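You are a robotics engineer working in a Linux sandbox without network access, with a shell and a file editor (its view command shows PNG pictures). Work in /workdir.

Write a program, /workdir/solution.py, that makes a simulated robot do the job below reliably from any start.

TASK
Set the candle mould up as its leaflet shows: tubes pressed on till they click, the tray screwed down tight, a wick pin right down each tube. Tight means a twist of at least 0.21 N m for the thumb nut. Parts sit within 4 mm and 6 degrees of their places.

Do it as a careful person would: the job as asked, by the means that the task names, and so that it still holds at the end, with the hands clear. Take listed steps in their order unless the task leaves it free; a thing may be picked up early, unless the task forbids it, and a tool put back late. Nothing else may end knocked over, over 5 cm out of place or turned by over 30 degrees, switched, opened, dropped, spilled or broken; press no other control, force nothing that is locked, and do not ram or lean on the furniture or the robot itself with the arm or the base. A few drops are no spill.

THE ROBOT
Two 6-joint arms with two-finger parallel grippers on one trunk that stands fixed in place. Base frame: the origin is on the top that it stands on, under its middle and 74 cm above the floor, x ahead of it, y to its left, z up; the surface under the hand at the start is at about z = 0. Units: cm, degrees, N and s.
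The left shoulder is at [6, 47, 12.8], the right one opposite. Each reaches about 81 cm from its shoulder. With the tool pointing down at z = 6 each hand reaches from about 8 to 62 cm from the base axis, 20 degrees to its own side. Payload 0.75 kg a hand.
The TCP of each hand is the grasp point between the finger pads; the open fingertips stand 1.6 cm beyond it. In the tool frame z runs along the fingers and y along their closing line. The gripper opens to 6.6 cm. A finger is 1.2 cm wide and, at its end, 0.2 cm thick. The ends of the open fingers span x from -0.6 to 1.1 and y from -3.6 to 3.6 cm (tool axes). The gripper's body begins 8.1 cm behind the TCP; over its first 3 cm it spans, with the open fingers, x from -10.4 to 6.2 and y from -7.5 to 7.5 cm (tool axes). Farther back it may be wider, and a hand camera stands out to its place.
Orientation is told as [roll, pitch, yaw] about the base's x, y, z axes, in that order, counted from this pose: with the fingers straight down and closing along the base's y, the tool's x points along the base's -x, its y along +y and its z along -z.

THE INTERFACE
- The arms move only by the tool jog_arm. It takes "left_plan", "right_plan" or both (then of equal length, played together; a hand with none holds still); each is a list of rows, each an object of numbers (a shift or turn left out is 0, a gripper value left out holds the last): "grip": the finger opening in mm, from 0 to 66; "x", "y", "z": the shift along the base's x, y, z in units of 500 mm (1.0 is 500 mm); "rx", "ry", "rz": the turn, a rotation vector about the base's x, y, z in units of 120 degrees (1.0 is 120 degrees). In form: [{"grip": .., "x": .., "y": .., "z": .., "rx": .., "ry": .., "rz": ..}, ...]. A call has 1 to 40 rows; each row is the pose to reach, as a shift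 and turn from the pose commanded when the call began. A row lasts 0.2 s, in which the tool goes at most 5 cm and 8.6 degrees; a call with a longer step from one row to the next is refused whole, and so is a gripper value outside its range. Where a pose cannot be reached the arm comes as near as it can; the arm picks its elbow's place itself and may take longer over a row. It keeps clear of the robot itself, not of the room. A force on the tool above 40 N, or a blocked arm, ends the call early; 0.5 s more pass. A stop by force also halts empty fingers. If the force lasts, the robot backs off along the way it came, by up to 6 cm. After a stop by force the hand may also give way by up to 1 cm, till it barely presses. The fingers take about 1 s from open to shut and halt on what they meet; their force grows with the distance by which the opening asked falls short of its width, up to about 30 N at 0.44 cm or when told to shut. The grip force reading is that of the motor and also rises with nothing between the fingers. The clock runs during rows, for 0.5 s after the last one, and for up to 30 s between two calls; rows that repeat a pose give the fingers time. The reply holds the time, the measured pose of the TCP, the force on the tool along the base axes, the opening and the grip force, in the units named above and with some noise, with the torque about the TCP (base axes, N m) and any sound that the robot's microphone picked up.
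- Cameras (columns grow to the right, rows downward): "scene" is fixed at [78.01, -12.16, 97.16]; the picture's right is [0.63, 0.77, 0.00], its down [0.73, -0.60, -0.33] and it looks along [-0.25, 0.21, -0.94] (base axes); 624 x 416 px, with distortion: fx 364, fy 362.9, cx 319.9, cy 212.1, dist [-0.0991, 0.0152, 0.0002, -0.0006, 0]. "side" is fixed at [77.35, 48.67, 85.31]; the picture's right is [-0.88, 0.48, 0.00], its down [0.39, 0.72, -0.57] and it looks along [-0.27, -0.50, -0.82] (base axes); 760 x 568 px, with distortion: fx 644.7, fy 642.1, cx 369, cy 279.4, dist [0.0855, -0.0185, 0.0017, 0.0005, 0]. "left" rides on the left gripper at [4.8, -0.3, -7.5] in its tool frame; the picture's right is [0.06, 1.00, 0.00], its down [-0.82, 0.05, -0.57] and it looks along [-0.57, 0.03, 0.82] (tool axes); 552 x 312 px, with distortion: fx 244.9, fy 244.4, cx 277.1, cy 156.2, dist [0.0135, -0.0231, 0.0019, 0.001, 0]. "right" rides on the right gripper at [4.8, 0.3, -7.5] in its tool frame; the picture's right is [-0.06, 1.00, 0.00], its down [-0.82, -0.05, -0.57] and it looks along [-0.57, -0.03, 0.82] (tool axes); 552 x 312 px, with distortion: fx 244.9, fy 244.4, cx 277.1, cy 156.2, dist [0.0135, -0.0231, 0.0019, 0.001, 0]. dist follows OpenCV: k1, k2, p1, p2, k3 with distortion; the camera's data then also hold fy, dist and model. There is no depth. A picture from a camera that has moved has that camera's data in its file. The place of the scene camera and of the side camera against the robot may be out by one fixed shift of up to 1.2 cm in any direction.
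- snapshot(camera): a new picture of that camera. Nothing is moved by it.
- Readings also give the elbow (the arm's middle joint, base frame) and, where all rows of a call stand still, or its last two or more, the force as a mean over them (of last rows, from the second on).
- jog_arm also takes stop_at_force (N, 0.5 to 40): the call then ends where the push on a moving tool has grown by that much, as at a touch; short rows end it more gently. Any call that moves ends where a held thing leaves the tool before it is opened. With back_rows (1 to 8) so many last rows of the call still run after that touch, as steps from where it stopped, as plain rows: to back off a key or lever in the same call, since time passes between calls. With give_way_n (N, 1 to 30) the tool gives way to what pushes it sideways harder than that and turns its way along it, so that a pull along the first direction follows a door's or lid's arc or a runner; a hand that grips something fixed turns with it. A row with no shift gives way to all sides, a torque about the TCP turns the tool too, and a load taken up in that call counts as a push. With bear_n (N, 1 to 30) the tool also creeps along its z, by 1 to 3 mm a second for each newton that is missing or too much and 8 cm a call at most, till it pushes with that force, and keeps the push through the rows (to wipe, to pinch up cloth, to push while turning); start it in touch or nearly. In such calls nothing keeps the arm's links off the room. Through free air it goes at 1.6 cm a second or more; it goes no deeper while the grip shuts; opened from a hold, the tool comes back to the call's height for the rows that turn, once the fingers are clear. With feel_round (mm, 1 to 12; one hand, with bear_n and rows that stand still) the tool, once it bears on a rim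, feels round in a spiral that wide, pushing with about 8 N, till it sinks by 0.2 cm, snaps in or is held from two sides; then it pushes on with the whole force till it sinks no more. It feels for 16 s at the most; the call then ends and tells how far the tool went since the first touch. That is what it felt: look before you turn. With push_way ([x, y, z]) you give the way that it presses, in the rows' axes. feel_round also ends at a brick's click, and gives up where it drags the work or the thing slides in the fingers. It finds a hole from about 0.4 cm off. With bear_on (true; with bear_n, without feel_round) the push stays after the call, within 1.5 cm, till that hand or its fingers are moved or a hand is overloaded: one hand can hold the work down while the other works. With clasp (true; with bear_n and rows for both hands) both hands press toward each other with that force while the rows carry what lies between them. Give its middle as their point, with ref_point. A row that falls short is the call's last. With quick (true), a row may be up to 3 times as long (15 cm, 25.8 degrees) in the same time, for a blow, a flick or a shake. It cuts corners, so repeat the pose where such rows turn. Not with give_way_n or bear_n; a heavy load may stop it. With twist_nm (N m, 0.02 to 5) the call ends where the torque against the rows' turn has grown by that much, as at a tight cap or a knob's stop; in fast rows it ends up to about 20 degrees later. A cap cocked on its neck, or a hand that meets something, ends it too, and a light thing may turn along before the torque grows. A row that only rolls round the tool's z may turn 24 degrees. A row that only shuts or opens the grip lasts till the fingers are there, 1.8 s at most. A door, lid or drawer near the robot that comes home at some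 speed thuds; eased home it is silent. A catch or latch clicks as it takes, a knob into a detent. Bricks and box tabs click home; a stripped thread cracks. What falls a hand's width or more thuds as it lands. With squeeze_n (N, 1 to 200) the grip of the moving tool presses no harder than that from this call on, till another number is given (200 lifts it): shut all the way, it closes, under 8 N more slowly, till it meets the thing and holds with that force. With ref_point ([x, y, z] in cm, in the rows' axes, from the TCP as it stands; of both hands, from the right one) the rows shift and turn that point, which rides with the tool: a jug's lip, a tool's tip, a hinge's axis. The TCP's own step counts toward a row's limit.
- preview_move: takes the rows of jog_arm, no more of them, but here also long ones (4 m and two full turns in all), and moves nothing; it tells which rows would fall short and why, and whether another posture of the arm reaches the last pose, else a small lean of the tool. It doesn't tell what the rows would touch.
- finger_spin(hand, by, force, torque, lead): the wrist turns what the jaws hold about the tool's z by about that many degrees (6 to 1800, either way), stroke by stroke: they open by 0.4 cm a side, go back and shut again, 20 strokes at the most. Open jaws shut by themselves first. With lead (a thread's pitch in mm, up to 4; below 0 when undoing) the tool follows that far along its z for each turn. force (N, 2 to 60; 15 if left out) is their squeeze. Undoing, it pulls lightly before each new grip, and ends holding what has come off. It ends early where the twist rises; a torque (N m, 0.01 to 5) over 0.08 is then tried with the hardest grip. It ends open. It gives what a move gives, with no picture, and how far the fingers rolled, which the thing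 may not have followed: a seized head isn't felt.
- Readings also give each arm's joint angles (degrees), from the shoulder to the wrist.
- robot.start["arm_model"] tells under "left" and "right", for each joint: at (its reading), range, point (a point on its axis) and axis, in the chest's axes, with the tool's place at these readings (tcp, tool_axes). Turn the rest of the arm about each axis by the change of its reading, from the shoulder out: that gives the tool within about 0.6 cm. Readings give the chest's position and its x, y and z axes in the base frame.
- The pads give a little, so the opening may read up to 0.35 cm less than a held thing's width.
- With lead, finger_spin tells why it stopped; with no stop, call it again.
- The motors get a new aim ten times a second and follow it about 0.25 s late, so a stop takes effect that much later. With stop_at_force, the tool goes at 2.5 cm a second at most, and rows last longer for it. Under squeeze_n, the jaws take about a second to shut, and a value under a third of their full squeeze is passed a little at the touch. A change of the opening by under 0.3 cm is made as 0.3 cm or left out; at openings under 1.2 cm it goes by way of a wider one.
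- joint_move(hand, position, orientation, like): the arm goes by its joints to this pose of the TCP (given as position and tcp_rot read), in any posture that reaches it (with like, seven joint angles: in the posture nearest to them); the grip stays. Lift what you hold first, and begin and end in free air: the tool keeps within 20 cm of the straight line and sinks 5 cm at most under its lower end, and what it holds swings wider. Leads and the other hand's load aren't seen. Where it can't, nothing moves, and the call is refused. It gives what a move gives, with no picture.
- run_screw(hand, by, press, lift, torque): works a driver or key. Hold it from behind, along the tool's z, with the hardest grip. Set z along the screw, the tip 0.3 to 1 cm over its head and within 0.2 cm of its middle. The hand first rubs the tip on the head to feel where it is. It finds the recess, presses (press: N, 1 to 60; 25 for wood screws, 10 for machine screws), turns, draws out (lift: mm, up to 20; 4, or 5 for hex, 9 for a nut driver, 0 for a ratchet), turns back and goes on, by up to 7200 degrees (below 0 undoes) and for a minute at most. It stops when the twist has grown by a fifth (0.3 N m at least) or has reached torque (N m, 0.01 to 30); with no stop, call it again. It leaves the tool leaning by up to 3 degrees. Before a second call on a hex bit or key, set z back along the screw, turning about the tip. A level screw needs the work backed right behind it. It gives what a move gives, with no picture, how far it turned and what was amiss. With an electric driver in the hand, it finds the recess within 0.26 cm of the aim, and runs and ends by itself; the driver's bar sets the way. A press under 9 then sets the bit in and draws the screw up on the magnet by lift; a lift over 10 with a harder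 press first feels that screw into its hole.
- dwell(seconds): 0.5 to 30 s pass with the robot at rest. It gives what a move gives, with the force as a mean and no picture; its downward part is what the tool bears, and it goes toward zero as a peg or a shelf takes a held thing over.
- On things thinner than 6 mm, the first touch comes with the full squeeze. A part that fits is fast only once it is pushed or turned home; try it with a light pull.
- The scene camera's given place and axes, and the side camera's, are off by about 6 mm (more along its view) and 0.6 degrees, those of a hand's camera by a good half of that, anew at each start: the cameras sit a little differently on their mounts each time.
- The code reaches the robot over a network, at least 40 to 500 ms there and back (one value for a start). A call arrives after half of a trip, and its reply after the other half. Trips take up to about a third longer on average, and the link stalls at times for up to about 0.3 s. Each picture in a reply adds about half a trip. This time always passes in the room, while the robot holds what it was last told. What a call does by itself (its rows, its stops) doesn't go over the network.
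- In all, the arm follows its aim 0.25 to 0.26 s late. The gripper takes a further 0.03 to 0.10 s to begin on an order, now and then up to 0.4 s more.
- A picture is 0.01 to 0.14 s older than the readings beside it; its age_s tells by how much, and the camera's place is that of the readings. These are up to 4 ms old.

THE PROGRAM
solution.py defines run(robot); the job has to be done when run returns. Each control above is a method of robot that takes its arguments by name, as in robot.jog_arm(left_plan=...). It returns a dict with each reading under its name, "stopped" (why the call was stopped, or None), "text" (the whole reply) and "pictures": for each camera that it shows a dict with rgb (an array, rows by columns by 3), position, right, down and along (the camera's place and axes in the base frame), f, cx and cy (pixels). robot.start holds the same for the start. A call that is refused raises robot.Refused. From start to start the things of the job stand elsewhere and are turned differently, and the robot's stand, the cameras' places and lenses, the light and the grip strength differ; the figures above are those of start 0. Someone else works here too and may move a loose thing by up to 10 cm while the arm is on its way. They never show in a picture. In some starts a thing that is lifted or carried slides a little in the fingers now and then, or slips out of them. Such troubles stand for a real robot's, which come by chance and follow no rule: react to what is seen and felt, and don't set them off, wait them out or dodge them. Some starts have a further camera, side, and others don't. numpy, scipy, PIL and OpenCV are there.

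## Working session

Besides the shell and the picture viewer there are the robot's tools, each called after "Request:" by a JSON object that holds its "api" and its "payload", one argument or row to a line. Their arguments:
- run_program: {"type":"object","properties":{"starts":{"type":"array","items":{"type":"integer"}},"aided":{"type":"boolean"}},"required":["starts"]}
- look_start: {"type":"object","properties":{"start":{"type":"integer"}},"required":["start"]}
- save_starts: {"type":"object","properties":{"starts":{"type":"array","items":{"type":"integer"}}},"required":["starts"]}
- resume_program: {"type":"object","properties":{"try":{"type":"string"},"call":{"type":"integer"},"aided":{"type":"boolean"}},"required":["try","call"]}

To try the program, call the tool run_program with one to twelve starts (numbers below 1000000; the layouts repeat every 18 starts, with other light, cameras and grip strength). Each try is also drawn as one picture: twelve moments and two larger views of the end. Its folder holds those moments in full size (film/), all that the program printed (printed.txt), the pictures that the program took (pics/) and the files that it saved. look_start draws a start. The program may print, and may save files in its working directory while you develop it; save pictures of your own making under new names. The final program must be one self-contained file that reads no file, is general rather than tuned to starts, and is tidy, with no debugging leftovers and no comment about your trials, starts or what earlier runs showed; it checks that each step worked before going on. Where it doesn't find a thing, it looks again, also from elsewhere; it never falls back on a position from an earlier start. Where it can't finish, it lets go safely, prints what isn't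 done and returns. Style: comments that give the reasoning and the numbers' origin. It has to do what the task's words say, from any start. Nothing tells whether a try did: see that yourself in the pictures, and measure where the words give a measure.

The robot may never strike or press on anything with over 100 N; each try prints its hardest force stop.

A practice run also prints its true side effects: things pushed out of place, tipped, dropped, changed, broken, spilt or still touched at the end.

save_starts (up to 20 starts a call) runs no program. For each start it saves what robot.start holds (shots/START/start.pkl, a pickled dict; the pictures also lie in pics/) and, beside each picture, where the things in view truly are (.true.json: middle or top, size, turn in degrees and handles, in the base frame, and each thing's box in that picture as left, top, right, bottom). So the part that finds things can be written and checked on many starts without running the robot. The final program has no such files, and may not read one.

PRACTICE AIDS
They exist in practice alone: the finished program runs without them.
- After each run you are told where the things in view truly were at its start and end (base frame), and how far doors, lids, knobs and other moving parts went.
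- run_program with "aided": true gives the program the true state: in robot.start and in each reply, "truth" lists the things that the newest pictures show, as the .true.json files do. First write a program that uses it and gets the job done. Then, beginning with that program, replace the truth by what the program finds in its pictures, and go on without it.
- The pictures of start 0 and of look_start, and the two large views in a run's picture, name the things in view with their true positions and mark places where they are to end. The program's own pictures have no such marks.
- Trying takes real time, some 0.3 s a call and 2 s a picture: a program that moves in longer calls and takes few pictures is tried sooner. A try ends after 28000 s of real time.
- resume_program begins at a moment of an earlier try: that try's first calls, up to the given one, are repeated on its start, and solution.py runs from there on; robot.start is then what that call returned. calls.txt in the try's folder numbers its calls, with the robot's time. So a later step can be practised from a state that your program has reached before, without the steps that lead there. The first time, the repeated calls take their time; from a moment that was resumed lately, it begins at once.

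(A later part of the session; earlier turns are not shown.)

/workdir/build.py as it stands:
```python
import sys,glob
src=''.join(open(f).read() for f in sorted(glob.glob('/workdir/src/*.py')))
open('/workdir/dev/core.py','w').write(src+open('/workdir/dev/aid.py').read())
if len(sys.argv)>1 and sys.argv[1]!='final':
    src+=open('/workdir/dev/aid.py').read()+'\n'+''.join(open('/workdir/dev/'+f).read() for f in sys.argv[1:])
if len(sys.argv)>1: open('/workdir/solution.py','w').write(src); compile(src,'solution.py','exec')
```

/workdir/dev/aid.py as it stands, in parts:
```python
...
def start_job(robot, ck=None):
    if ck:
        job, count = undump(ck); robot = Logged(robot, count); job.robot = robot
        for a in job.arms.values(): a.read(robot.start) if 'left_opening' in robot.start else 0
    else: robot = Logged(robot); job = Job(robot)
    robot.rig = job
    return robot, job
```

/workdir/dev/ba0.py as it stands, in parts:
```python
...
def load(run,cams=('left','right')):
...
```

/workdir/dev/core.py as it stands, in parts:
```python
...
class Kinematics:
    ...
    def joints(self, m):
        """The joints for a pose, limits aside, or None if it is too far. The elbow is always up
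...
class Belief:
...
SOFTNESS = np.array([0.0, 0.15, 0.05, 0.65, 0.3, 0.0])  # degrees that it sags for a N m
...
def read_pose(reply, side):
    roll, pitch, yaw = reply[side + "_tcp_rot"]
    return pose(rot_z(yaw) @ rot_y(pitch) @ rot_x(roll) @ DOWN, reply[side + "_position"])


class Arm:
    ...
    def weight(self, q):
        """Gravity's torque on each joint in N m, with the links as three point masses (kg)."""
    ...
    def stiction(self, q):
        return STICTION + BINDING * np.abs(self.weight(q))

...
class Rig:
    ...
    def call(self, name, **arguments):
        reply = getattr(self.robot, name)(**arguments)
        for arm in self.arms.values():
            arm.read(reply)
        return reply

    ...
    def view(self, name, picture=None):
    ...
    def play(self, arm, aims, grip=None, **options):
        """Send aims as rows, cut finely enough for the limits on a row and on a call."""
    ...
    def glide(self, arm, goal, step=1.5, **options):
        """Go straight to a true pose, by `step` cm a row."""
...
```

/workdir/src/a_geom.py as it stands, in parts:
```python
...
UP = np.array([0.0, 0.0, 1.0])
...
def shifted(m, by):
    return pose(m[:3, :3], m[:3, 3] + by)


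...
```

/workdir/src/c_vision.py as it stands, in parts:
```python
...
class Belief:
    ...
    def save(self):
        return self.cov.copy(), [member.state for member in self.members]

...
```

View /workdir/view/a.png

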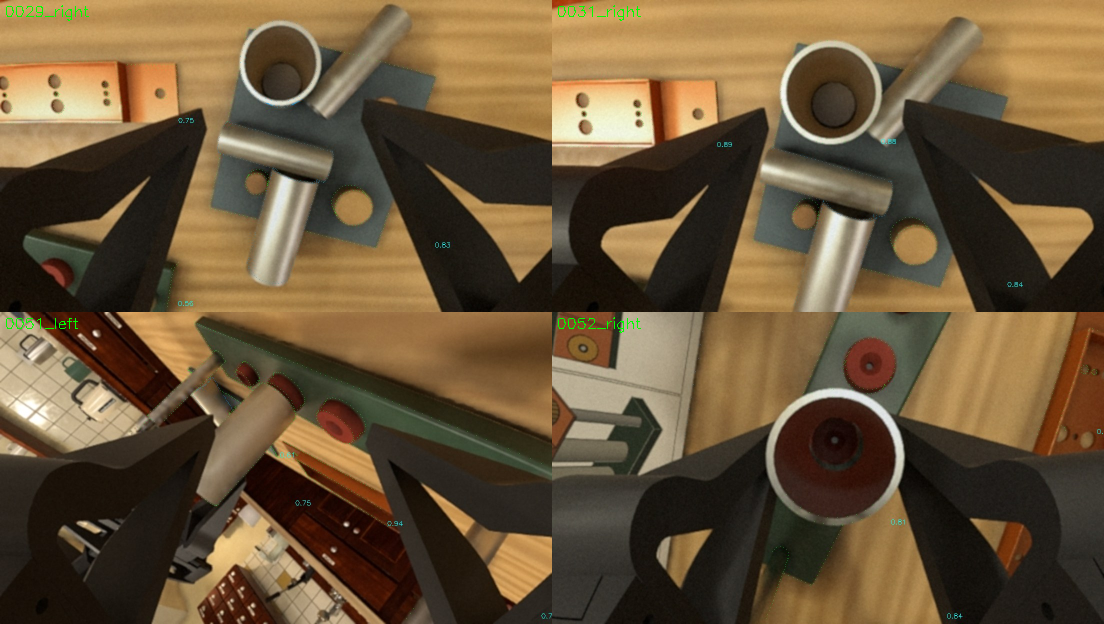

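```bash
cd /workdir/dev; cat > t18.py <<'E'
from core import *
import sys
L=pickle.load(open(sys.argv[1]+'/log.pkl','rb')); h=sys.argv[2]; a0,a1=int(sys.argv[3]),int(sys.argv[4])
a=Arm(Belief(),h,pickle.load(open('../shots/0/start.pkl','rb')))
M=[l for l in L[1:] if l[0]!='snapshot']
for p,l,n in zip(M,M[1:],M[2:]):
    if a0<=l[4]<=a1 and h+'_plan' in l[1]:
        q0,q1=(a.told.joints(read_pose(x[2],h)) for x in (p,l)); d=n[3][h][0]-l[3][h][0]
        print(l[4],len(l[1][h+'_plan']),'daim',d,'dq',q1-q0,'aim-q',n[3][h][0]-q1)
print(a.stiction(q1),-SOFTNESS*a.weight(q1))
E
python3 t18.py ../runs/011_start0 right 46 80
```

```text
47 3 daim [ 0.17  1.32  2.71 -0.8  -2.25  1.27] dq [ 0.11  1.03  2.33 -0.81 -2.25  1.07] aim-q [ 0.17 -0.37 -0.24 -0.04 -0.02 -0.01]
48 1 daim [ 0.   -2.22  0.    0.58  0.    0.  ] dq [-0.02 -0.06  0.01  0.27  0.26 -0.06] aim-q [ 0.18 -2.53 -0.24  0.28 -0.28  0.06]
49 1 daim [ 0.   -0.24  0.    0.   -0.31  0.13] dq [ 0.14  0.08 -0.19  0.12  0.04  0.32] aim-q [ 0.04 -2.85 -0.05  0.15 -0.64 -0.13]
50 1 daim [ 0.   -0.21  0.   -0.75 -0.15  0.  ] dq [ 0.01 -0.04  0.05 -0.43 -0.73 -0.05] aim-q [ 0.03 -3.02 -0.11 -0.17 -0.06 -0.08]
51 1 daim [ 0.   -0.45  0.54  0.    0.   -1.08] dq [-0.03 -0.2   0.07  0.06 -0.06 -0.99] aim-q [ 0.06 -3.27  0.36 -0.23  0.   -0.17]
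52 1 daim [0.   0.   0.   0.   0.97 1.14] dq [ 0.02 -0.28  0.6  -0.1   0.63  0.93] aim-q [ 0.04 -2.98 -0.24 -0.14  0.34  0.04]
55 1 daim [ 0.    0.    0.    1.09 -1.17 -0.87] dq [ 0.02 -0.07  0.08  0.75 -0.64 -0.58] aim-q [ 0.02 -2.91 -0.32  0.2  -0.19 -0.25]
56 1 daim [ 0.    0.    0.   -0.93  0.    0.79] dq [ 0.   -0.14  0.17 -0.48  0.04  0.41] aim-q [ 0.02 -2.78 -0.49 -0.24 -0.23  0.13]
57 1 daim [ 0.    0.    0.    0.   -0.23 -1.66] dq [ 0.   -0.07  0.05 -0.21 -0.5  -1.07] aim-q [ 0.02 -2.71 -0.54 -0.03  0.04 -0.46]
58 1 daim [0.   0.   0.26 0.   0.   1.38] dq [-0.02 -0.03 -0.01  0.2   0.06  0.69] aim-q [ 0.04 -2.68 -0.27 -0.23 -0.03  0.22]
59 1 daim [ 0.    0.    0.18  0.    0.   -1.1 ] dq [ 0.02 -0.05  0.07 -0.27  0.01 -0.48] aim-q [ 0.02 -2.63 -0.16  0.04 -0.03 -0.4 ]
62 1 daim [0.   0.   0.22 1.06 0.   0.  ] dq [ 0.05 -0.08  0.16  0.58 -0.09 -0.11] aim-q [-0.04 -2.55 -0.1   0.52  0.05 -0.28]
63 1 daim [-0.77  0.    0.    0.86  0.   -1.12] dq [-0.61  0.06  0.22  1.23  0.02 -1.07] aim-q [-0.19 -2.61 -0.32  0.14  0.04 -0.32]
64 1 daim [ 0.    0.    0.    0.   -0.44 -1.83] dq [-0.11 -0.03  0.01  0.18 -0.01 -1.74] aim-q [-0.08 -2.59 -0.33 -0.04 -0.4  -0.41]
65 1 daim [ 0.    0.    0.    0.   -0.46  0.  ] dq [-0.04 -0.03 -0.02  0.24 -0.34 -0.52] aim-q [-0.04 -2.56 -0.31 -0.28 -0.51  0.11]
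66 1 daim [ 0.    0.    0.    0.   -0.14 -0.53] dq [ 0.01 -0.09  0.18 -0.32 -0.75 -0.08] aim-q [-0.05 -2.48 -0.49  0.04  0.1  -0.35]
69 1 daim [ 0.    0.    0.    0.95  1.05 -0.86] dq [ 0.    0.04 -0.15  0.59  1.19 -0.69] aim-q [-0.06 -2.51 -0.34  0.39 -0.04 -0.53]
70 1 daim [ 0.    0.    0.    0.   -1.03 -1.67] dq [-0.01 -0.07  0.11  0.34 -0.86 -1.87] aim-q [-0.05 -2.44 -0.45  0.05 -0.21 -0.32]
71 1 daim [-0.52  0.    0.    0.96  0.   -1.52] dq [-0.43 -0.   -0.1   0.84 -0.   -1.72] aim-q [-0.15 -2.44 -0.35  0.17 -0.21 -0.12]
72 1 daim [ 0.    0.    0.    0.    0.64 -0.24] dq [-0.04  0.01 -0.06  0.24  0.06 -0.07] aim-q [-0.1  -2.44 -0.29 -0.06  0.37 -0.29]
73 1 daim [ 0.    0.    0.    0.    0.13 -1.13] dq [-0.01 -0.1   0.1   0.12  0.57 -1.27] aim-q [-0.09 -2.35 -0.4  -0.18 -0.08 -0.15]
76 1 daim [ 0.    0.    0.    0.4  -1.08  0.  ] dq [-0.    0.    0.01 -0.05 -0.55  0.04] aim-q [-0.09 -2.35 -0.41  0.26 -0.61 -0.19]
77 1 daim [ 0.    0.    0.    0.    0.   -0.39] dq [-0.03 -0.03 -0.03  0.29 -0.42 -0.43] aim-q [-0.06 -2.32 -0.38 -0.03 -0.19 -0.14]
78 1 daim [-0.13  0.    0.    0.    0.83  0.  ] dq [-0.03  0.05 -0.09  0.06  0.57 -0.08] aim-q [-0.16 -2.37 -0.29 -0.09  0.08 -0.06]
79 1 daim [ 0.    0.    0.   -0.69  0.    1.68] dq [-0.09 -0.04  0.06 -0.42 -0.02  1.4 ] aim-q [-0.07 -2.34 -0.35 -0.36  0.1   0.22]
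[0.15 1.17 0.42 0.2  0.3  0.3 ] [-0.   -1.45 -0.22 -0.08 -0.07  0.  ]
```

```bash
cd /workdir; cat > dev/q3.py <<'E'
def run(robot):
    robot, job = start_job(robot, '/workdir/runs/011_start0/hover.ck'); a = job.arms['right']
    try:
        job.glide(a, shifted(a.pose, 3 * UP)); q = a.q
        def show(t):
            nonlocal q
            print(t, a.q - q, 'aim-q', a.aim - a.q, 'F', a.force); q = a.q
        for k in range(4): job.call('dwell', seconds=.5); show('dwell .5')
        for k in range(2): job.call('dwell', seconds=3); show('dwell 3')
        for k in range(4): job.view('right'); show('snap')
        for k in range(3): job.play(a, [a.aim]); show('row')
        for k in range(2): job.play(a, [a.aim] * 10); show('rows')
        for d in (.15, .15, .15, .15, -.15, -.15, -.15, -.15, -.15, -.15, -.15): job.play(a, [a.aim + d] * 4); show('%+.2f' % d)
        for k in range(2): job.call('dwell', seconds=3); show('dwell 3')
    except Exception: traceback.print_exc()
    finally: robot.save()
E
python3 build.py q3.py
```

```text
(no output)
```

Request:
{"api": "resume_program", "payload": {
  "try": "011_start0",
  "call": 80
}}

```text
start 0: the program ran to its end; ended at 157 s after 29 calls; force stops 0; side effects: taper tube1 is still touched; picture: runs/012_start0/film.png
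truly, at the start (base frame, cm): candle mould foot middle [41.3, 5.1, 6.6], turned 88.0 degrees; pouring tray middle [55.4, 4.7, 0.8], turned 81.0 degrees; wick pin middle [41.2, 27.4, 6.9], turned 76.0 degrees; wick pin middle [42.3, 31.7, 6.9], turned 76.0 degrees; wick pin middle [43.3, 35.9, 6.9], turned 76.0 degrees; wick pin middle [44.4, 40.2, 6.9], turned 76.0 degrees; slim mould tube middle [52.3, -23.0, 2.3], turned 12.0 degrees; stout mould tube middle [54.3, -16.7, 5.7], turned 99.0 degrees; stout mould tube middle [48.0, -30.6, 3.0], turned 87.0 degrees; slim mould tube middle [42.7, -12.9, 1.4], turned 99.0 degrees; thumb nut middle [46.9, 23.8, 1.7], turned -101.0 degrees; thumb nut middle [48.9, 36.8, 1.7], turned -84.0 degrees; candle mould leaflet middle [19.3, 10.2, 13.3], turned 90.0 degrees; tube board middle [50.5, -21.9, 1.3], turned 99.0 degrees; wick pin board middle [47.2, 32.6, 2.7], turned 76.0 degrees
truly, at the end (base frame, cm): candle mould foot middle [41.3, 5.1, 6.6], turned 88.0 degrees; pouring tray middle [55.4, 4.7, 0.8], turned 81.0 degrees; wick pin middle [41.2, 27.4, 6.9], turned 76.0 degrees; wick pin middle [42.3, 31.7, 6.9], turned 76.0 degrees; wick pin middle [43.3, 35.9, 6.9], turned 76.0 degrees; wick pin middle [44.4, 40.2, 6.9], turned 76.0 degrees; slim mould tube middle [52.3, -23.0, 2.3], turned 13.0 degrees; stout mould tube middle [41.9, 1.7, 11.9], turned 131.0 degrees; stout mould tube middle [48.0, -30.6, 3.0], turned 87.0 degrees; slim mould tube middle [42.7, -12.9, 1.4], turned 99.0 degrees; thumb nut middle [46.9, 23.8, 1.7], turned -101.0 degrees; thumb nut middle [48.9, 36.8, 1.7], turned -84.0 degrees; wick pin board middle [47.2, 32.6, 2.7], turned 76.0 degrees; candle mould leaflet middle [19.3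, 10.2, 13.3], turned 90.0 degrees; tube board middle [50.5, -21.9, 1.3], turned 99.0 degrees
aim-q [-0.11 -2.76 -0.43 -0.01 -0.16 -0.23] F [ 2.9  4.9 -5.4]
dwell 3 [-0.   -0.14 -0.04 -0.03 -0.02  0.07] aim-q [-0.11 -2.62 -0.38  0.02 -0.14 -0.29] F [ 3.5  5.8 -3.8]
snap [-0.2   0.32 -0.64 -0.04  0.5  -0.29] aim-q [ 0.09 -2.94  0.26  0.06 -0.64 -0.01] F [ 3.5  5.8 -3.8]
snap [ 0.   -0.   -0.01  0.    0.01 -0.  ] aim-q [ 0.09 -2.94  0.27  0.06 -0.65 -0.  ] F [ 3.5  5.8 -3.8]
snap [ 0.   -0.   -0.01 -0.    0.01  0.  ] aim-q [ 0.09 -2.93  0.28  0.06 -0.65 -0.  ] F [ 3.5  5.8 -3.8]
snap [ 0. -0.  0. -0. -0.  0.] aim-q [ 0.09 -2.93  0.28  0.06 -0.65 -0.01] F [ 3.5  5.8 -3.8]
row [ 0.2  -0.28  0.5   0.05 -0.39  0.26] aim-q [-0.11 -2.65 -0.22  0.01 -0.26 -0.26] F [ 2.8  6.4 -3.7]
row [ 0.   -0.   -0.05  0.    0.05 -0.01] aim-q [-0.11 -2.65 -0.17  0.   -0.31 -0.25] F [ 3.4  5.2 -3.8]
row [ 0.01 -0.08  0.13 -0.06 -0.13  0.05] aim-q [-0.12 -2.57 -0.3   0.06 -0.18 -0.3 ] F [ 3.8  5.3 -4.7]
rows [-0.06 -0.04 -0.12  0.13  0.1  -0.13] aim-q [-0.06 -2.53 -0.18 -0.07 -0.28 -0.16] F [ 4.   6.  -3.5]
rows [ 0.04 -0.09  0.05 -0.06 -0.04  0.05] aim-q [-0.1  -2.44 -0.23 -0.01 -0.23 -0.22] F [ 4.4  6.4 -2.6]
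+0.15 [ 0.03 -0.07  0.22  0.03 -0.16  0.14] aim-q [ 0.02 -2.22 -0.3   0.11  0.08 -0.2 ] F [11.2 17.6  3.3]
+0.15 [0.17 0.02 0.36 0.1  0.13 0.09] aim-q [-0.   -2.1  -0.51  0.16  0.1  -0.14] F [11.3 19.5  3.2]
+0.15 [ 0.13  0.03 -0.05  0.19  0.16 -0.05] aim-q [ 0.02 -1.98 -0.31  0.12  0.1   0.06] F [10.4 16.1  1.9]
+0.15 [ 0.13 -0.05  0.1   0.25  0.5   0.02] aim-q [ 0.04 -1.78 -0.26  0.02 -0.26  0.18] F [-1.7 -3.9 -4.9]
-0.15 [-0.03 -0.04 -0.02  0.12 -0.11  0.02] aim-q [-0.08 -1.89 -0.39 -0.25 -0.3   0.02] F [-1.  -1.6 -3.9]
-0.15 [-0.07 -0.06  0.06 -0.18 -0.36  0.01] aim-q [-0.17 -1.98 -0.59 -0.22 -0.09 -0.14] F [ 0.8  2.6 -3. ]
-0.15 [-0.19  0.02 -0.07 -0.08 -0.25 -0.15] aim-q [-0.13 -2.15 -0.67 -0.29  0.02 -0.14] F [ 1.6  2.9 -3.1]
-0.15 [-0.14  0.04 -0.5  -0.34  0.3  -0.09] aim-q [-0.14 -2.34 -0.32 -0.09 -0.43 -0.21] F [ 4.4  8.4 -0.2]
-0.15 [-0.09 -0.06  0.04 -0.27 -0.41 -0.06] aim-q [-0.2  -2.42 -0.51  0.03 -0.17 -0.3 ] F [ 6.1 10.7 -0.9]
-0.15 [-0.18 -0.06 -0.01 -0.23 -0.16 -0.18] aim-q [-0.17 -2.51 -0.65  0.11 -0.16 -0.27] F [10.5 16.7  0.7]
-0.15 [-0.21 -0.14 -0.16 -0.03  0.09 -0.14] aim-q [-0.11 -2.53 -0.64 -0.01 -0.4  -0.28] F [-4.  -4.7 -8.8]
dwell 3 [-0.02 -0.04 -0.24 -0.01  0.07  0.03] aim-q [-0.09 -2.49 -0.4  -0.   -0.47 -0.3 ] F [-0.7 -1.  -6.4]
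dwell 3 [-0.04 -0.05 -0.17  0.08  0.07 -0.11] aim-q [-0.05 -2.43 -0.23 -0.08 -0.54 -0.2 ] F [ 0.4  1.2 -5.7]
```

```bash
cd /workdir; ls; ls dev src 2>/dev/null; wc -l src/*.py dev/*.py; cat build.py
```

```text
build.py
dev
kin0.py
pics
runs
shots
solution.py
src
start0
view
dev:
005_start0.pkl
005_start11.pkl
007_start13.cal
008_start0.cal
008_start7.cal
aid.py
ba0.py
core.py
crop.py
fingers.pkl
p1.py
p2.py
p3.py
p4.py
probe_core.py
q1.py
q2.py
q3.py
show.py
t1.py
t10.py
t11.py
t12.py
t13.py
t14.py
t15.py
t16.py
t17.py
t18.py
t2.py
t3.py
t4.py
t5.py
t6.py
t7.py
t8.py
t9.py
vis0.py

src:
a_geom.py
b_shapes.py
c_vision.py
d_arm.py
e_find.py
f_bench.py
g_plan.py
h_hand.py
i_job.py
   174 src/a_geom.py
   244 src/b_shapes.py
   424 src/c_vision.py
   376 src/d_arm.py
   125 src/e_find.py
   124 src/f_bench.py
    88 src/g_plan.py
   127 src/h_hand.py
    44 src/i_job.py
   121 dev/aid.py
   109 dev/ba0.py
  1847 dev/core.py
     9 dev/crop.py
    38 dev/p1.py
    15 dev/p2.py
    15 dev/p3.py
    23 dev/p4.py
    74 dev/probe_core.py
    22 dev/q1.py
     7 dev/q2.py
    16 dev/q3.py
    14 dev/show.py
     5 dev/t1.py
     6 dev/t10.py
    22 dev/t11.py
    62 dev/t12.py
    16 dev/t13.py
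    21 dev/t14.py
    26 dev/t15.py
    15 dev/t16.py
    12 dev/t17.py
    10 dev/t18.py
    21 dev/t2.py
    32 dev/t3.py
    11 dev/t4.py
    21 dev/t5.py
    21 dev/t6.py
    25 dev/t7.py
    36 dev/t8.py
    36 dev/t9.py
   115 dev/vis0.py
  4549 total
import sys,glob
src=''.join(open(f).read() for f in sorted(glob.glob('/workdir/src/*.py')))
open('/workdir/dev/core.py','w').write(src+open('/workdir/dev/aid.py').read())
if len(sys.argv)>1 and sys.argv[1]!='final':
    src+=open('/workdir/dev/aid.py').read()+'\n'+''.join(open('/workdir/dev/'+f).read() for f in sys.argv[1:])
if len(sys.argv)>1: open('/workdir/solution.py','w').write(src); compile(src,'solution.py','exec')
```

```bash
cd /workdir; cat src/a_geom.py src/b_shapes.py
```

```text
"""Set the candle mould up: tubes, tray, thumb nuts, wick pins, in the leaflet's order."""
import collections
import copy
import itertools
import math

import cv2
import numpy as np
from scipy.linalg import block_diag
from scipy.spatial.distance import cdist
from scipy.spatial.transform import Rotation

# ---------------------------------------------------------------------------------------------
# Geometry. Lengths are in cm, angles in degrees, poses are 4x4 matrices. Small corrections are
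# 6-vectors: a shift, then a rotation vector in radians.
# ---------------------------------------------------------------------------------------------
UP = np.array([0.0, 0.0, 1.0])
DEG = math.pi / 180


def rot_x(a):
    c, s = math.cos(a * DEG), math.sin(a * DEG)
    return np.array([[1, 0, 0], [0, c, -s], [0, s, c]])


def rot_y(a):
    c, s = math.cos(a * DEG), math.sin(a * DEG)
    return np.array([[c, 0, s], [0, 1, 0], [-s, 0, c]])


def rot_z(a):
    c, s = math.cos(a * DEG), math.sin(a * DEG)
    return np.array([[c, -s, 0], [s, c, 0], [0, 0, 1]])


def turn(vector):
    return cv2.Rodrigues(np.array(vector, float))[0]


def turn_vector(rotation):
    return Rotation.from_matrix(rotation).as_rotvec()


def pose(rotation=None, place=(0, 0, 0)):
    m = np.eye(4)
    m[:3, 3] = place
    if rotation is not None:
        m[:3, :3] = rotation
    return m


def inverse(m):
    return pose(m[:3, :3].T, -m[:3, :3].T @ m[:3, 3])


def apply(m, points):
    return np.asarray(points, float) @ m[:3, :3].T + m[:3, 3]


def shifted(m, by):
    return pose(m[:3, :3], m[:3, 3] + by)


def nudge(v):
    return pose(turn(v[3:]), v[:3])


def norm(v):
    return float(np.linalg.norm(v))


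def unit(v):
    return np.asarray(v, float) / max(norm(v), 1e-9)


def heading(v):
    return math.degrees(math.atan2(v[1], v[0]))


def wrap(a):
    return (a + 180) % 360 - 180


def angle_between(a, b):
    return math.degrees(math.acos(np.clip(unit(a) @ unit(b), -1, 1)))


def swing(a, b):
    """The smallest rotation that takes direction a to direction b."""
    return turn(unit(np.cross(a, b)) * angle_between(a, b) * DEG)


def blend(a, b, t):
    """The pose a fraction t of the straight way from a to b."""
    by = turn(turn_vector(b[:3, :3] @ a[:3, :3].T) * t)
    return pose(by @ a[:3, :3], a[:3, 3] + t * (b[:3, 3] - a[:3, 3]))


def apart(a, b):
    """Distance and angle between two poses."""
    cosine = (np.trace(a[:3, :3].T @ b[:3, :3]) - 1) / 2
    return norm(a[:3, 3] - b[:3, 3]), math.degrees(math.acos(np.clip(cosine, -1, 1)))


def twists(m):
    """6x6: what a small correction in frame m does, as a shift and turn about the origin."""
    r = m[:3, :3]
    return np.block([[r, np.cross(m[:3, 3], r.T).T], [np.zeros((3, 3)), r]])


# ---------------------------------------------------------------------------------------------
# Kinematics. The lengths are those of robot.start["arm_model"] with all joints wound back to
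# zero; the third of its seven joints has no travel and is left out.
# ---------------------------------------------------------------------------------------------
DOWN = np.diag([-1.0, 1.0, -1.0])  # the tool's axes at roll, pitch, yaw = 0
UPPER_ARM = np.array([5.955, 0.0, 30.0])
FOREARM, WRIST_TO_TCP = 30.0, 19.97
REAL_JOINTS = [0, 1, 3, 4, 5, 6]


def leaning(azimuth, tilt, roll=0):
    """Tool axes with the fingers `tilt` off straight down, toward `azimuth`. At roll 0 the
    camera is on the lower side and looks outward, at roll 180 it is on top and looks down."""
    return rot_z(azimuth) @ rot_y(-tilt) @ DOWN @ rot_z(roll)


class Kinematics:
    def __init__(self, model, chest):
        self.shoulder = np.array(chest) + model["point"][1]
        self.sense = round(model["axis"][0][2])  # the left arm's rolling joints are mirrored
        self.limits = np.array(model["range"])[REAL_JOINTS]

    def links(self, q):
        """The tool's pose, the elbow, the wrist and the six joints' axes."""
        waist = rot_z(self.sense * q[0])
        upper = waist @ rot_y(q[1])
        fore = upper @ rot_y(q[2])
        rolled = fore @ rot_z(self.sense * q[3])
        tool = rolled @ rot_y(q[4]) @ rot_z(self.sense * q[5])
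        elbow = self.shoulder + upper @ UPPER_ARM
        wrist = elbow + fore[:, 2] * FOREARM
        axes = (self.sense * UP, waist[:, 1], waist[:, 1], self.sense * fore[:, 2], rolled[:, 1],
                self.sense * tool[:, 2])
        return pose(tool, wrist + tool[:, 2] * WRIST_TO_TCP), elbow, wrist, axes

    def forward(self, q):
        return self.links(q)[0]

    def joint_twists(self, q):
        """6x6: the shift and turn about the origin for a radian of each joint."""
        _, elbow, wrist, axes = self.links(q)
        points = np.array([self.shoulder, self.shoulder, elbow, wrist, wrist, wrist])
        return np.vstack([np.cross(points, axes).T, np.transpose(axes)])

    def joints(self, m):
        """The joints for a pose, limits aside, or None if it is too far. The elbow is always up
        and the wrist bent forward: so the answer is unique and no path crosses a singularity."""
        w = m[:3, 3] - m[:3, 2] * WRIST_TO_TCP - self.shoulder
        upper, crook = math.hypot(UPPER_ARM[0], UPPER_ARM[2]), heading(UPPER_ARM[::-2])
        cosine = (w @ w - upper ** 2 - FOREARM ** 2) / (2 * upper * FOREARM)
        if abs(cosine) > 1:
            return None
        bend = math.acos(cosine)
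        rise = (math.atan2(math.hypot(w[0], w[1]), w[2])
                - math.atan2(FOREARM * math.sin(bend), upper + FOREARM * cosine))
        waist, shoulder, elbow = heading(w), rise / DEG - crook, bend / DEG + crook
        n = (rot_z(waist) @ rot_y(shoulder + elbow)).T @ m[:3, :3]
        pitch, s = math.acos(max(-1, min(1, n[2, 2]))) / DEG, self.sense
        return np.array([s * waist, shoulder, elbow, s * heading(n[:, 2]), pitch,
                         s * heading((-n[2, 0], n[2, 1]))])

    def leeway(self, q):
        """Degrees to the nearest joint limit, the stretched elbow (at 11) or the straight wrist."""
        return min((q - self.limits[:, 0]).min(), (self.limits[:, 1] - q).min(), q[2] - 16, q[4] - 10)


# ---------------------------------------------------------------------------------------------
# Shapes: boxes and upright cylinders. They serve three ends: the edges that a picture should
# show, what hides them, and what the arms have to keep clear of.
# ---------------------------------------------------------------------------------------------
class Shape:
    STEP = 0.4  # between the points along an edge: 3 to 10 pixels in a hand camera

    def __init__(self, paint=None, spots=()):
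        self.paint, self.spots = paint, np.reshape(spots, (-1, 3))  # points that have that colour
        self.points, self.steps = np.zeros((0, 3)), np.zeros((0, 3))
        self.boxes, self.cylinders, self.outlined = [], [], []

    def _add(self, points, steps):
        self.points, self.steps = np.vstack([self.points, points]), np.vstack([self.steps, steps])

    def line(self, a, b, step=STEP):
        a, b = np.array(a, float), np.array(b, float)
        n = max(1, round(norm(b - a) / step))
        self._add(a + (np.arange(n)[:, None] + 0.5) / n * (b - a), np.tile((b - a) / n, (n, 1)))

    def ring(self, x, y, z, radius):
        n = max(10, round(2 * math.pi * radius / 0.3))
        a = np.arange(n) * 2 * math.pi / n
        out = np.c_[np.cos(a), np.sin(a), 0 * a] * radius
        self._add(out + (x, y, z), np.cross(UP, out) * 2 * math.pi / n)

    def outline(self, x0, x1, y0, y1, z):
        corners = [(x0, y0, z), (x1, y0, z), (x1, y1, z), (x0, y1, z)]
        for a, b in zip(corners, corners[1:] + corners[:1]):
            self.line(a, b)

    def box(self, low, high, edges=True):
        self.boxes.append((np.array(low, float), np.array(high, float)))
        if edges:  # but not the lower ones, which shadows blur
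            self.outline(low[0], high[0], low[1], high[1], high[2])
            for x, y in itertools.product((low[0], high[0]), (low[1], high[1])):
                self.line((x, y, low[2]), (x, y, high[2]))

    def cylinder(self, x, y, z0, z1, radius, top_radius=None, rims=(True, True)):
        top_radius = top_radius or radius
        self.cylinders.append((x, y, z0, z1, min(radius, top_radius)))
        self.outlined.append((x, y, z0, z1, radius, top_radius))
        for wanted, z, r in zip(rims, (z0, z1), (radius, top_radius)):
            if wanted:
                self.ring(x, y, z, r)

    def edges(self, eye):
        """Points on the edges and the steps along them; a cylinder's outline follows the eye."""
        points, steps = [self.points], [self.steps]
        for x, y, z0, z1, r0, r1 in self.outlined:
            toward = math.atan2(eye[1] - y, eye[0] - x)
            aside = math.acos(r0 / max(r0, math.hypot(eye[0] - x, eye[1] - y)))
            n = max(2, round((z1 - z0) / 0.3))
            t = (np.arange(n) + 0.5) / n
            r = r0 + (r1 - r0) * t
            for a in (toward + aside, toward - aside):
                points.append(np.c_[x + r * math.cos(a), y + r * math.sin(a), z0 + (z1 - z0) * t])
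                steps.append(np.tile(UP * (z1 - z0) / n, (n, 1)))
        return np.vstack(points), np.vstack(steps)

    def hides(self, points, eye, grow):
        """Which points lie behind the shape, grown by `grow`, as seen from the eye."""
        d = eye - points
        d[np.abs(d) < 1e-9] = 1e-9
        hidden = np.zeros(len(points), bool)
        for low, high in self.boxes:
            rim = np.maximum(grow, (low - high) / 4)
            a, b = (low - rim - points) / d, (high + rim - points) / d
            hidden |= np.minimum(a, b).max(1).clip(0) < np.maximum(a, b).min(1).clip(None, 1)
        flat = (d[:, :2] ** 2).sum(1)
        for x, y, z0, z1, r in self.cylinders:
            o = points[:, :2] - (x, y)
            middle = -(o * d[:, :2]).sum(1) / flat
            half = np.sqrt((middle ** 2 - ((o * o).sum(1) - (r + grow) ** 2) / flat).clip(0))
            a, b = (z0 - grow - points[:, 2]) / d[:, 2], (z1 + grow - points[:, 2]) / d[:, 2]
            hidden |= (np.maximum(middle - half, np.minimum(a, b)).clip(0)
                       < np.minimum(middle + half, np.maximum(a, b)).clip(None, 1))
        return hidden

    def distance(self, points):
        """From each point to the shape; below 0 inside."""
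        best = np.full(len(points), np.inf)
        gaps = [np.abs(points - (low + high) / 2) - (high - low) / 2 for low, high in self.boxes]
        gaps += [np.c_[np.hypot(points[:, 0] - x, points[:, 1] - y) - r,
                       np.abs(points[:, 2] - (z0 + z1) / 2) - (z1 - z0) / 2]
                 for x, y, z0, z1, r in self.cylinders]
        for gap in gaps:
            outside = np.sqrt((gap.clip(0) ** 2).sum(1))
            best = np.minimum(best, outside + gap.max(1).clip(None, 0))
        return best

    def balls(self):
        """The shape as rows of x, y, z, radius, for when it is carried."""
        rows = [np.c_[self.points[::3], np.full(len(self.points[::3]), 0.05)]]
        for x, y, z0, z1, r in self.cylinders:
            rows += [[x, y, z, r] for z in np.arange(z0 + r, z1 - r, max(r, 0.8))]
        return np.vstack(rows)

    def bounds(self):
        """The middle and radius of a ball that holds the shape."""
        ends = [c for box in self.boxes for c in box]
        for x, y, z0, z1, r in self.cylinders:
            ends += [(x - r, y - r, z0), (x + r, y + r, z1)]
        low, high = np.min(ends or self.points, 0), np.max(ends or self.points, 0)
        return (low + high) / 2, norm(high - low) / 2


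# The parts' sizes, measured by fitting these shapes to close pictures from the hand cameras.
# Long parts lie along their x; z is up and starts at the underside, but at a tube's middle.
PLATE_TOP, PLUG_TOP, POST_TOP, STUD_TOP = 1.4, 2.5, 11.0, 13.1
POST_X, STUD_RADIUS = 13.1, 0.39
SEATS = ((-7.86, "slim"), (-2.83, "stout"), (2.83, "stout"), (7.86, "slim"))
TUBE_RADIUS = {"slim": 1.4, "stout": 2.05}
TUBE_LENGTH, TUBE_WALL = 9.5, 0.22
TRAY_FLOOR, TRAY_HEIGHT, TRAY_WIDTH = 0.12, 1.6, 5.4
NUT_RADIUS, NUT_HEIGHT = 1.5, 1.6
PIN_LENGTH, PIN_HEAD, PIN_HEAD_RADIUS = 11.9, 2.1, 0.64
BOARD_TOP, PEG_TOP, BLOCK_TOP = 0.9, 2.5, 5.4
PEGS = ((4.5, -4.5, "stout"), (-4.5, 4.5, "stout"), (4.5, 4.5, "slim"), (-4.5, -4.5, "slim"))
PIN_HOLES = [(x, 4.5) for x in (-6.6, -2.2, 2.2, 6.6)]
LEAFLET_LEAN, LEAFLET_WIDTH, LEAFLET_HEIGHT = 30.0, 42.2, 30.9


def grid(xs, ys, zs):
    return np.array(list(itertools.product(xs, ys, zs)), float)


def around(radius, zs):
    return np.array([rot_z(a + 97 * z) @ (radius, 0, z) for z in zs for a in range(0, 360, 45)])


def foot_shape():
    s = Shape("green", grid(np.linspace(-13, 13, 9), (-2.7, 2.7), [PLATE_TOP]))
    s.box((-14.5, -3.5, 0), (14.5, 3.5, PLATE_TOP))
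    for x in (-POST_X, POST_X):
        s.cylinder(x, 0, PLATE_TOP, POST_TOP, 0.7)
        s.cylinder(x, 0, POST_TOP, STUD_TOP, STUD_RADIUS, rims=(False, True))
    for x, kind in SEATS:
        s.cylinder(x, 0, PLATE_TOP, PLUG_TOP, TUBE_RADIUS[kind] - 0.3, TUBE_RADIUS[kind] - 0.42)
    return s


def tube_shape(kind):
    s = Shape("steel", around(TUBE_RADIUS[kind], np.linspace(-4, 4, 6)))
    s.cylinder(0, 0, -TUBE_LENGTH / 2, TUBE_LENGTH / 2, TUBE_RADIUS[kind])
    for z in (-TUBE_LENGTH / 2, TUBE_LENGTH / 2):
        s.ring(0, 0, z, TUBE_RADIUS[kind] - TUBE_WALL)
    return s


def tray_shape():
    s, w = Shape("copper", grid(np.linspace(-14, 14, 12), (-1.9, 1.9), [TRAY_FLOOR])), TRAY_WIDTH / 2
    s.box((-14.6, -w, 0), (14.6, w, TRAY_FLOOR), edges=False)
    s.outline(-14.6, 14.6, -w, w, TRAY_FLOOR / 2)
    s.outline(-10.03, 10.03, 0.04 - w, w - 0.04, TRAY_HEIGHT)
    for side in (-1, 1):
        s.box((-10.07, side * (w - 0.06) - 0.06, 0), (10.07, side * (w - 0.06) + 0.06, TRAY_HEIGHT), False)
        s.box((side * 10.01 - 0.06, -w, 0), (side * 10.01 + 0.06, w, TRAY_HEIGHT), False)
        s.ring(side * POST_X, 0, TRAY_FLOOR, 0.48)
        for x, kind in SEATS:
            y, radius = (1.19, 0.6) if kind == "stout" else (0.81, 0.3)
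            s.ring(x, side * y, TRAY_FLOOR, radius)
    for x, _ in SEATS:
        s.ring(x, 0, TRAY_FLOOR, 0.2)
    return s


def nut_shape():
    s = Shape("brass", np.r_[around(0.95, (-NUT_HEIGHT / 2, NUT_HEIGHT / 2)), around(NUT_RADIUS, [0])])
    s.cylinder(0, 0, -NUT_HEIGHT / 2, NUT_HEIGHT / 2, NUT_RADIUS)
    for z in (-NUT_HEIGHT / 2, NUT_HEIGHT / 2):
        s.ring(0, 0, z, 0.4)
    return s


def pin_shape():
    s = Shape("black", around(PIN_HEAD_RADIUS, (PIN_LENGTH - 0.6, PIN_LENGTH - 1.5)))
    s.cylinder(0, 0, 0, PIN_LENGTH - PIN_HEAD, 0.15, rims=(False, False))
    s.cylinder(0, 0, PIN_LENGTH - PIN_HEAD, PIN_LENGTH, PIN_HEAD_RADIUS)
    return s


def tube_board_shape():
    s = Shape("slate", grid((-7.5, -2, 2, 7.5), (-7.5, -2, 2, 7.5), [BOARD_TOP]))
    s.box((-8.5, -8.5, 0), (8.5, 8.5, BOARD_TOP))
    for x, y, kind in PEGS:
        s.cylinder(x, y, BOARD_TOP, PEG_TOP, TUBE_RADIUS[kind] - 0.4)
    return s


def pin_board_shape():
    s = Shape("slate", grid((-8, -3, 3, 8), (-7, -4, -1, 2, 7), [BOARD_TOP]))
    s.box((-9, -8, 0), (9, 8, BOARD_TOP))
    s.box((-8.4, 3, BOARD_TOP), (8.4, 6, BLOCK_TOP))
    return s


def leaflet_shape():
    """The sheet in its own x-z plane, its lower edge on x; the prop lies behind it, at +y."""
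    s, w = Shape("paper", grid(np.linspace(-20, 20, 7), [0], np.linspace(1.5, 30, 5))), LEAFLET_WIDTH / 2
    s.box((-w, 0, 0), (w, 0.01, LEAFLET_HEIGHT), edges=False)
    corners = [(-w, 0, 0.65), (w, 0, 0.65), (w, 0, LEAFLET_HEIGHT), (-w, 0, LEAFLET_HEIGHT)]
    for a, b in zip(corners, corners[1:] + corners[:1]):
        s.line(a, b, step=1)
    return s


OPEN = 6.6
# The hand as balls (x, y, z, radius) in the tool's frame, from the sizes given for the gripper
# and from side views of it. A finger's y counts outward from its gripping face.
FINGER_BALLS = np.array(
    [(x, 0.15, 1.45, 0.15) for x in (-0.05, 0.4, 0.8)]
    + [(x, 0.3, 0.6, 0.3) for x in (-0.2, 0.3, 0.85)]
    + [(-0.4, 0.6, -0.6, 0.55), (0.9, 0.6, -0.6, 0.55), (-0.7, 1, -2, 0.85), (1, 1, -2, 0.85),
       (-0.9, 1.45, -3.7, 1.2), (1.4, 1.45, -3.7, 1.2), (-1.2, 1.9, -5.8, 1.6), (1.5, 1.9, -5.8, 1.6)])
BODY_BALLS = np.array(
    [(x, y, -9.1, 1.4) for x in (-1, 1) for y in np.linspace(-6.4, 6.4, 7)]  # the rail
    + [(x, y, z, 1.8) for x, z in ((-8.9, -11.1), (-6.8, -12.1)) for y in (-1.1, 1.1)]  # housing
    + [(4.8, 0, -8.9, 1.5), (-4, 0, -13, 1.6)]  # the camera; the housing's bracket
    + [(-0.5, 0, -12.5, 3.3), (0, 0, -16, 3.4), (0, 0, -20, 3.8)])  # motor and wrist


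def hand_balls(opening):
    finger = FINGER_BALLS + (0, opening / 2, 0, 0)
    return np.vstack([finger, finger * (1, -1, 1, 1), BODY_BALLS])


def fingers_shape():
    """The edges of the open fingers that their own camera sees: tip, inner and outer outline."""
    s = Shape()
    for side in (-1, 1):
        for a, b in (((0.85, 0.01, 1.61), (0.2, 0, 1.6)), ((-0.2, 0.02, 1.37), (-2.05, 0.54, -3.68)),
                     ((0.92, 0.3, 1.35), (1.72, 2.06, -2.67))):
            s.line(*(np.array([a, b]) + (0, OPEN / 2, 0)) * (1, side, 1), step=0.15)
    return s


def finger_outlines(opening):
    """Corners of the convex pieces that each finger covers in its own hand's picture."""
    tip = [(0.9, 0, 1.6), (-0.14, 0, 1.55), (0.9, 0.25, 1.55), (1.85, 2.3, -3.2), (-2.6, 0.55, -5.7)]
    body = [(2.25, 0.9, -3.6), (2.25, 8, -3.6), (-2.6, 0.55, -5.7), (-2.6, 8, -5.7)]
    return [(np.array(piece) + (0, opening / 2, 0)) * (1, side, 1) for side in (-1, 1) for piece in (tip, body)]
```

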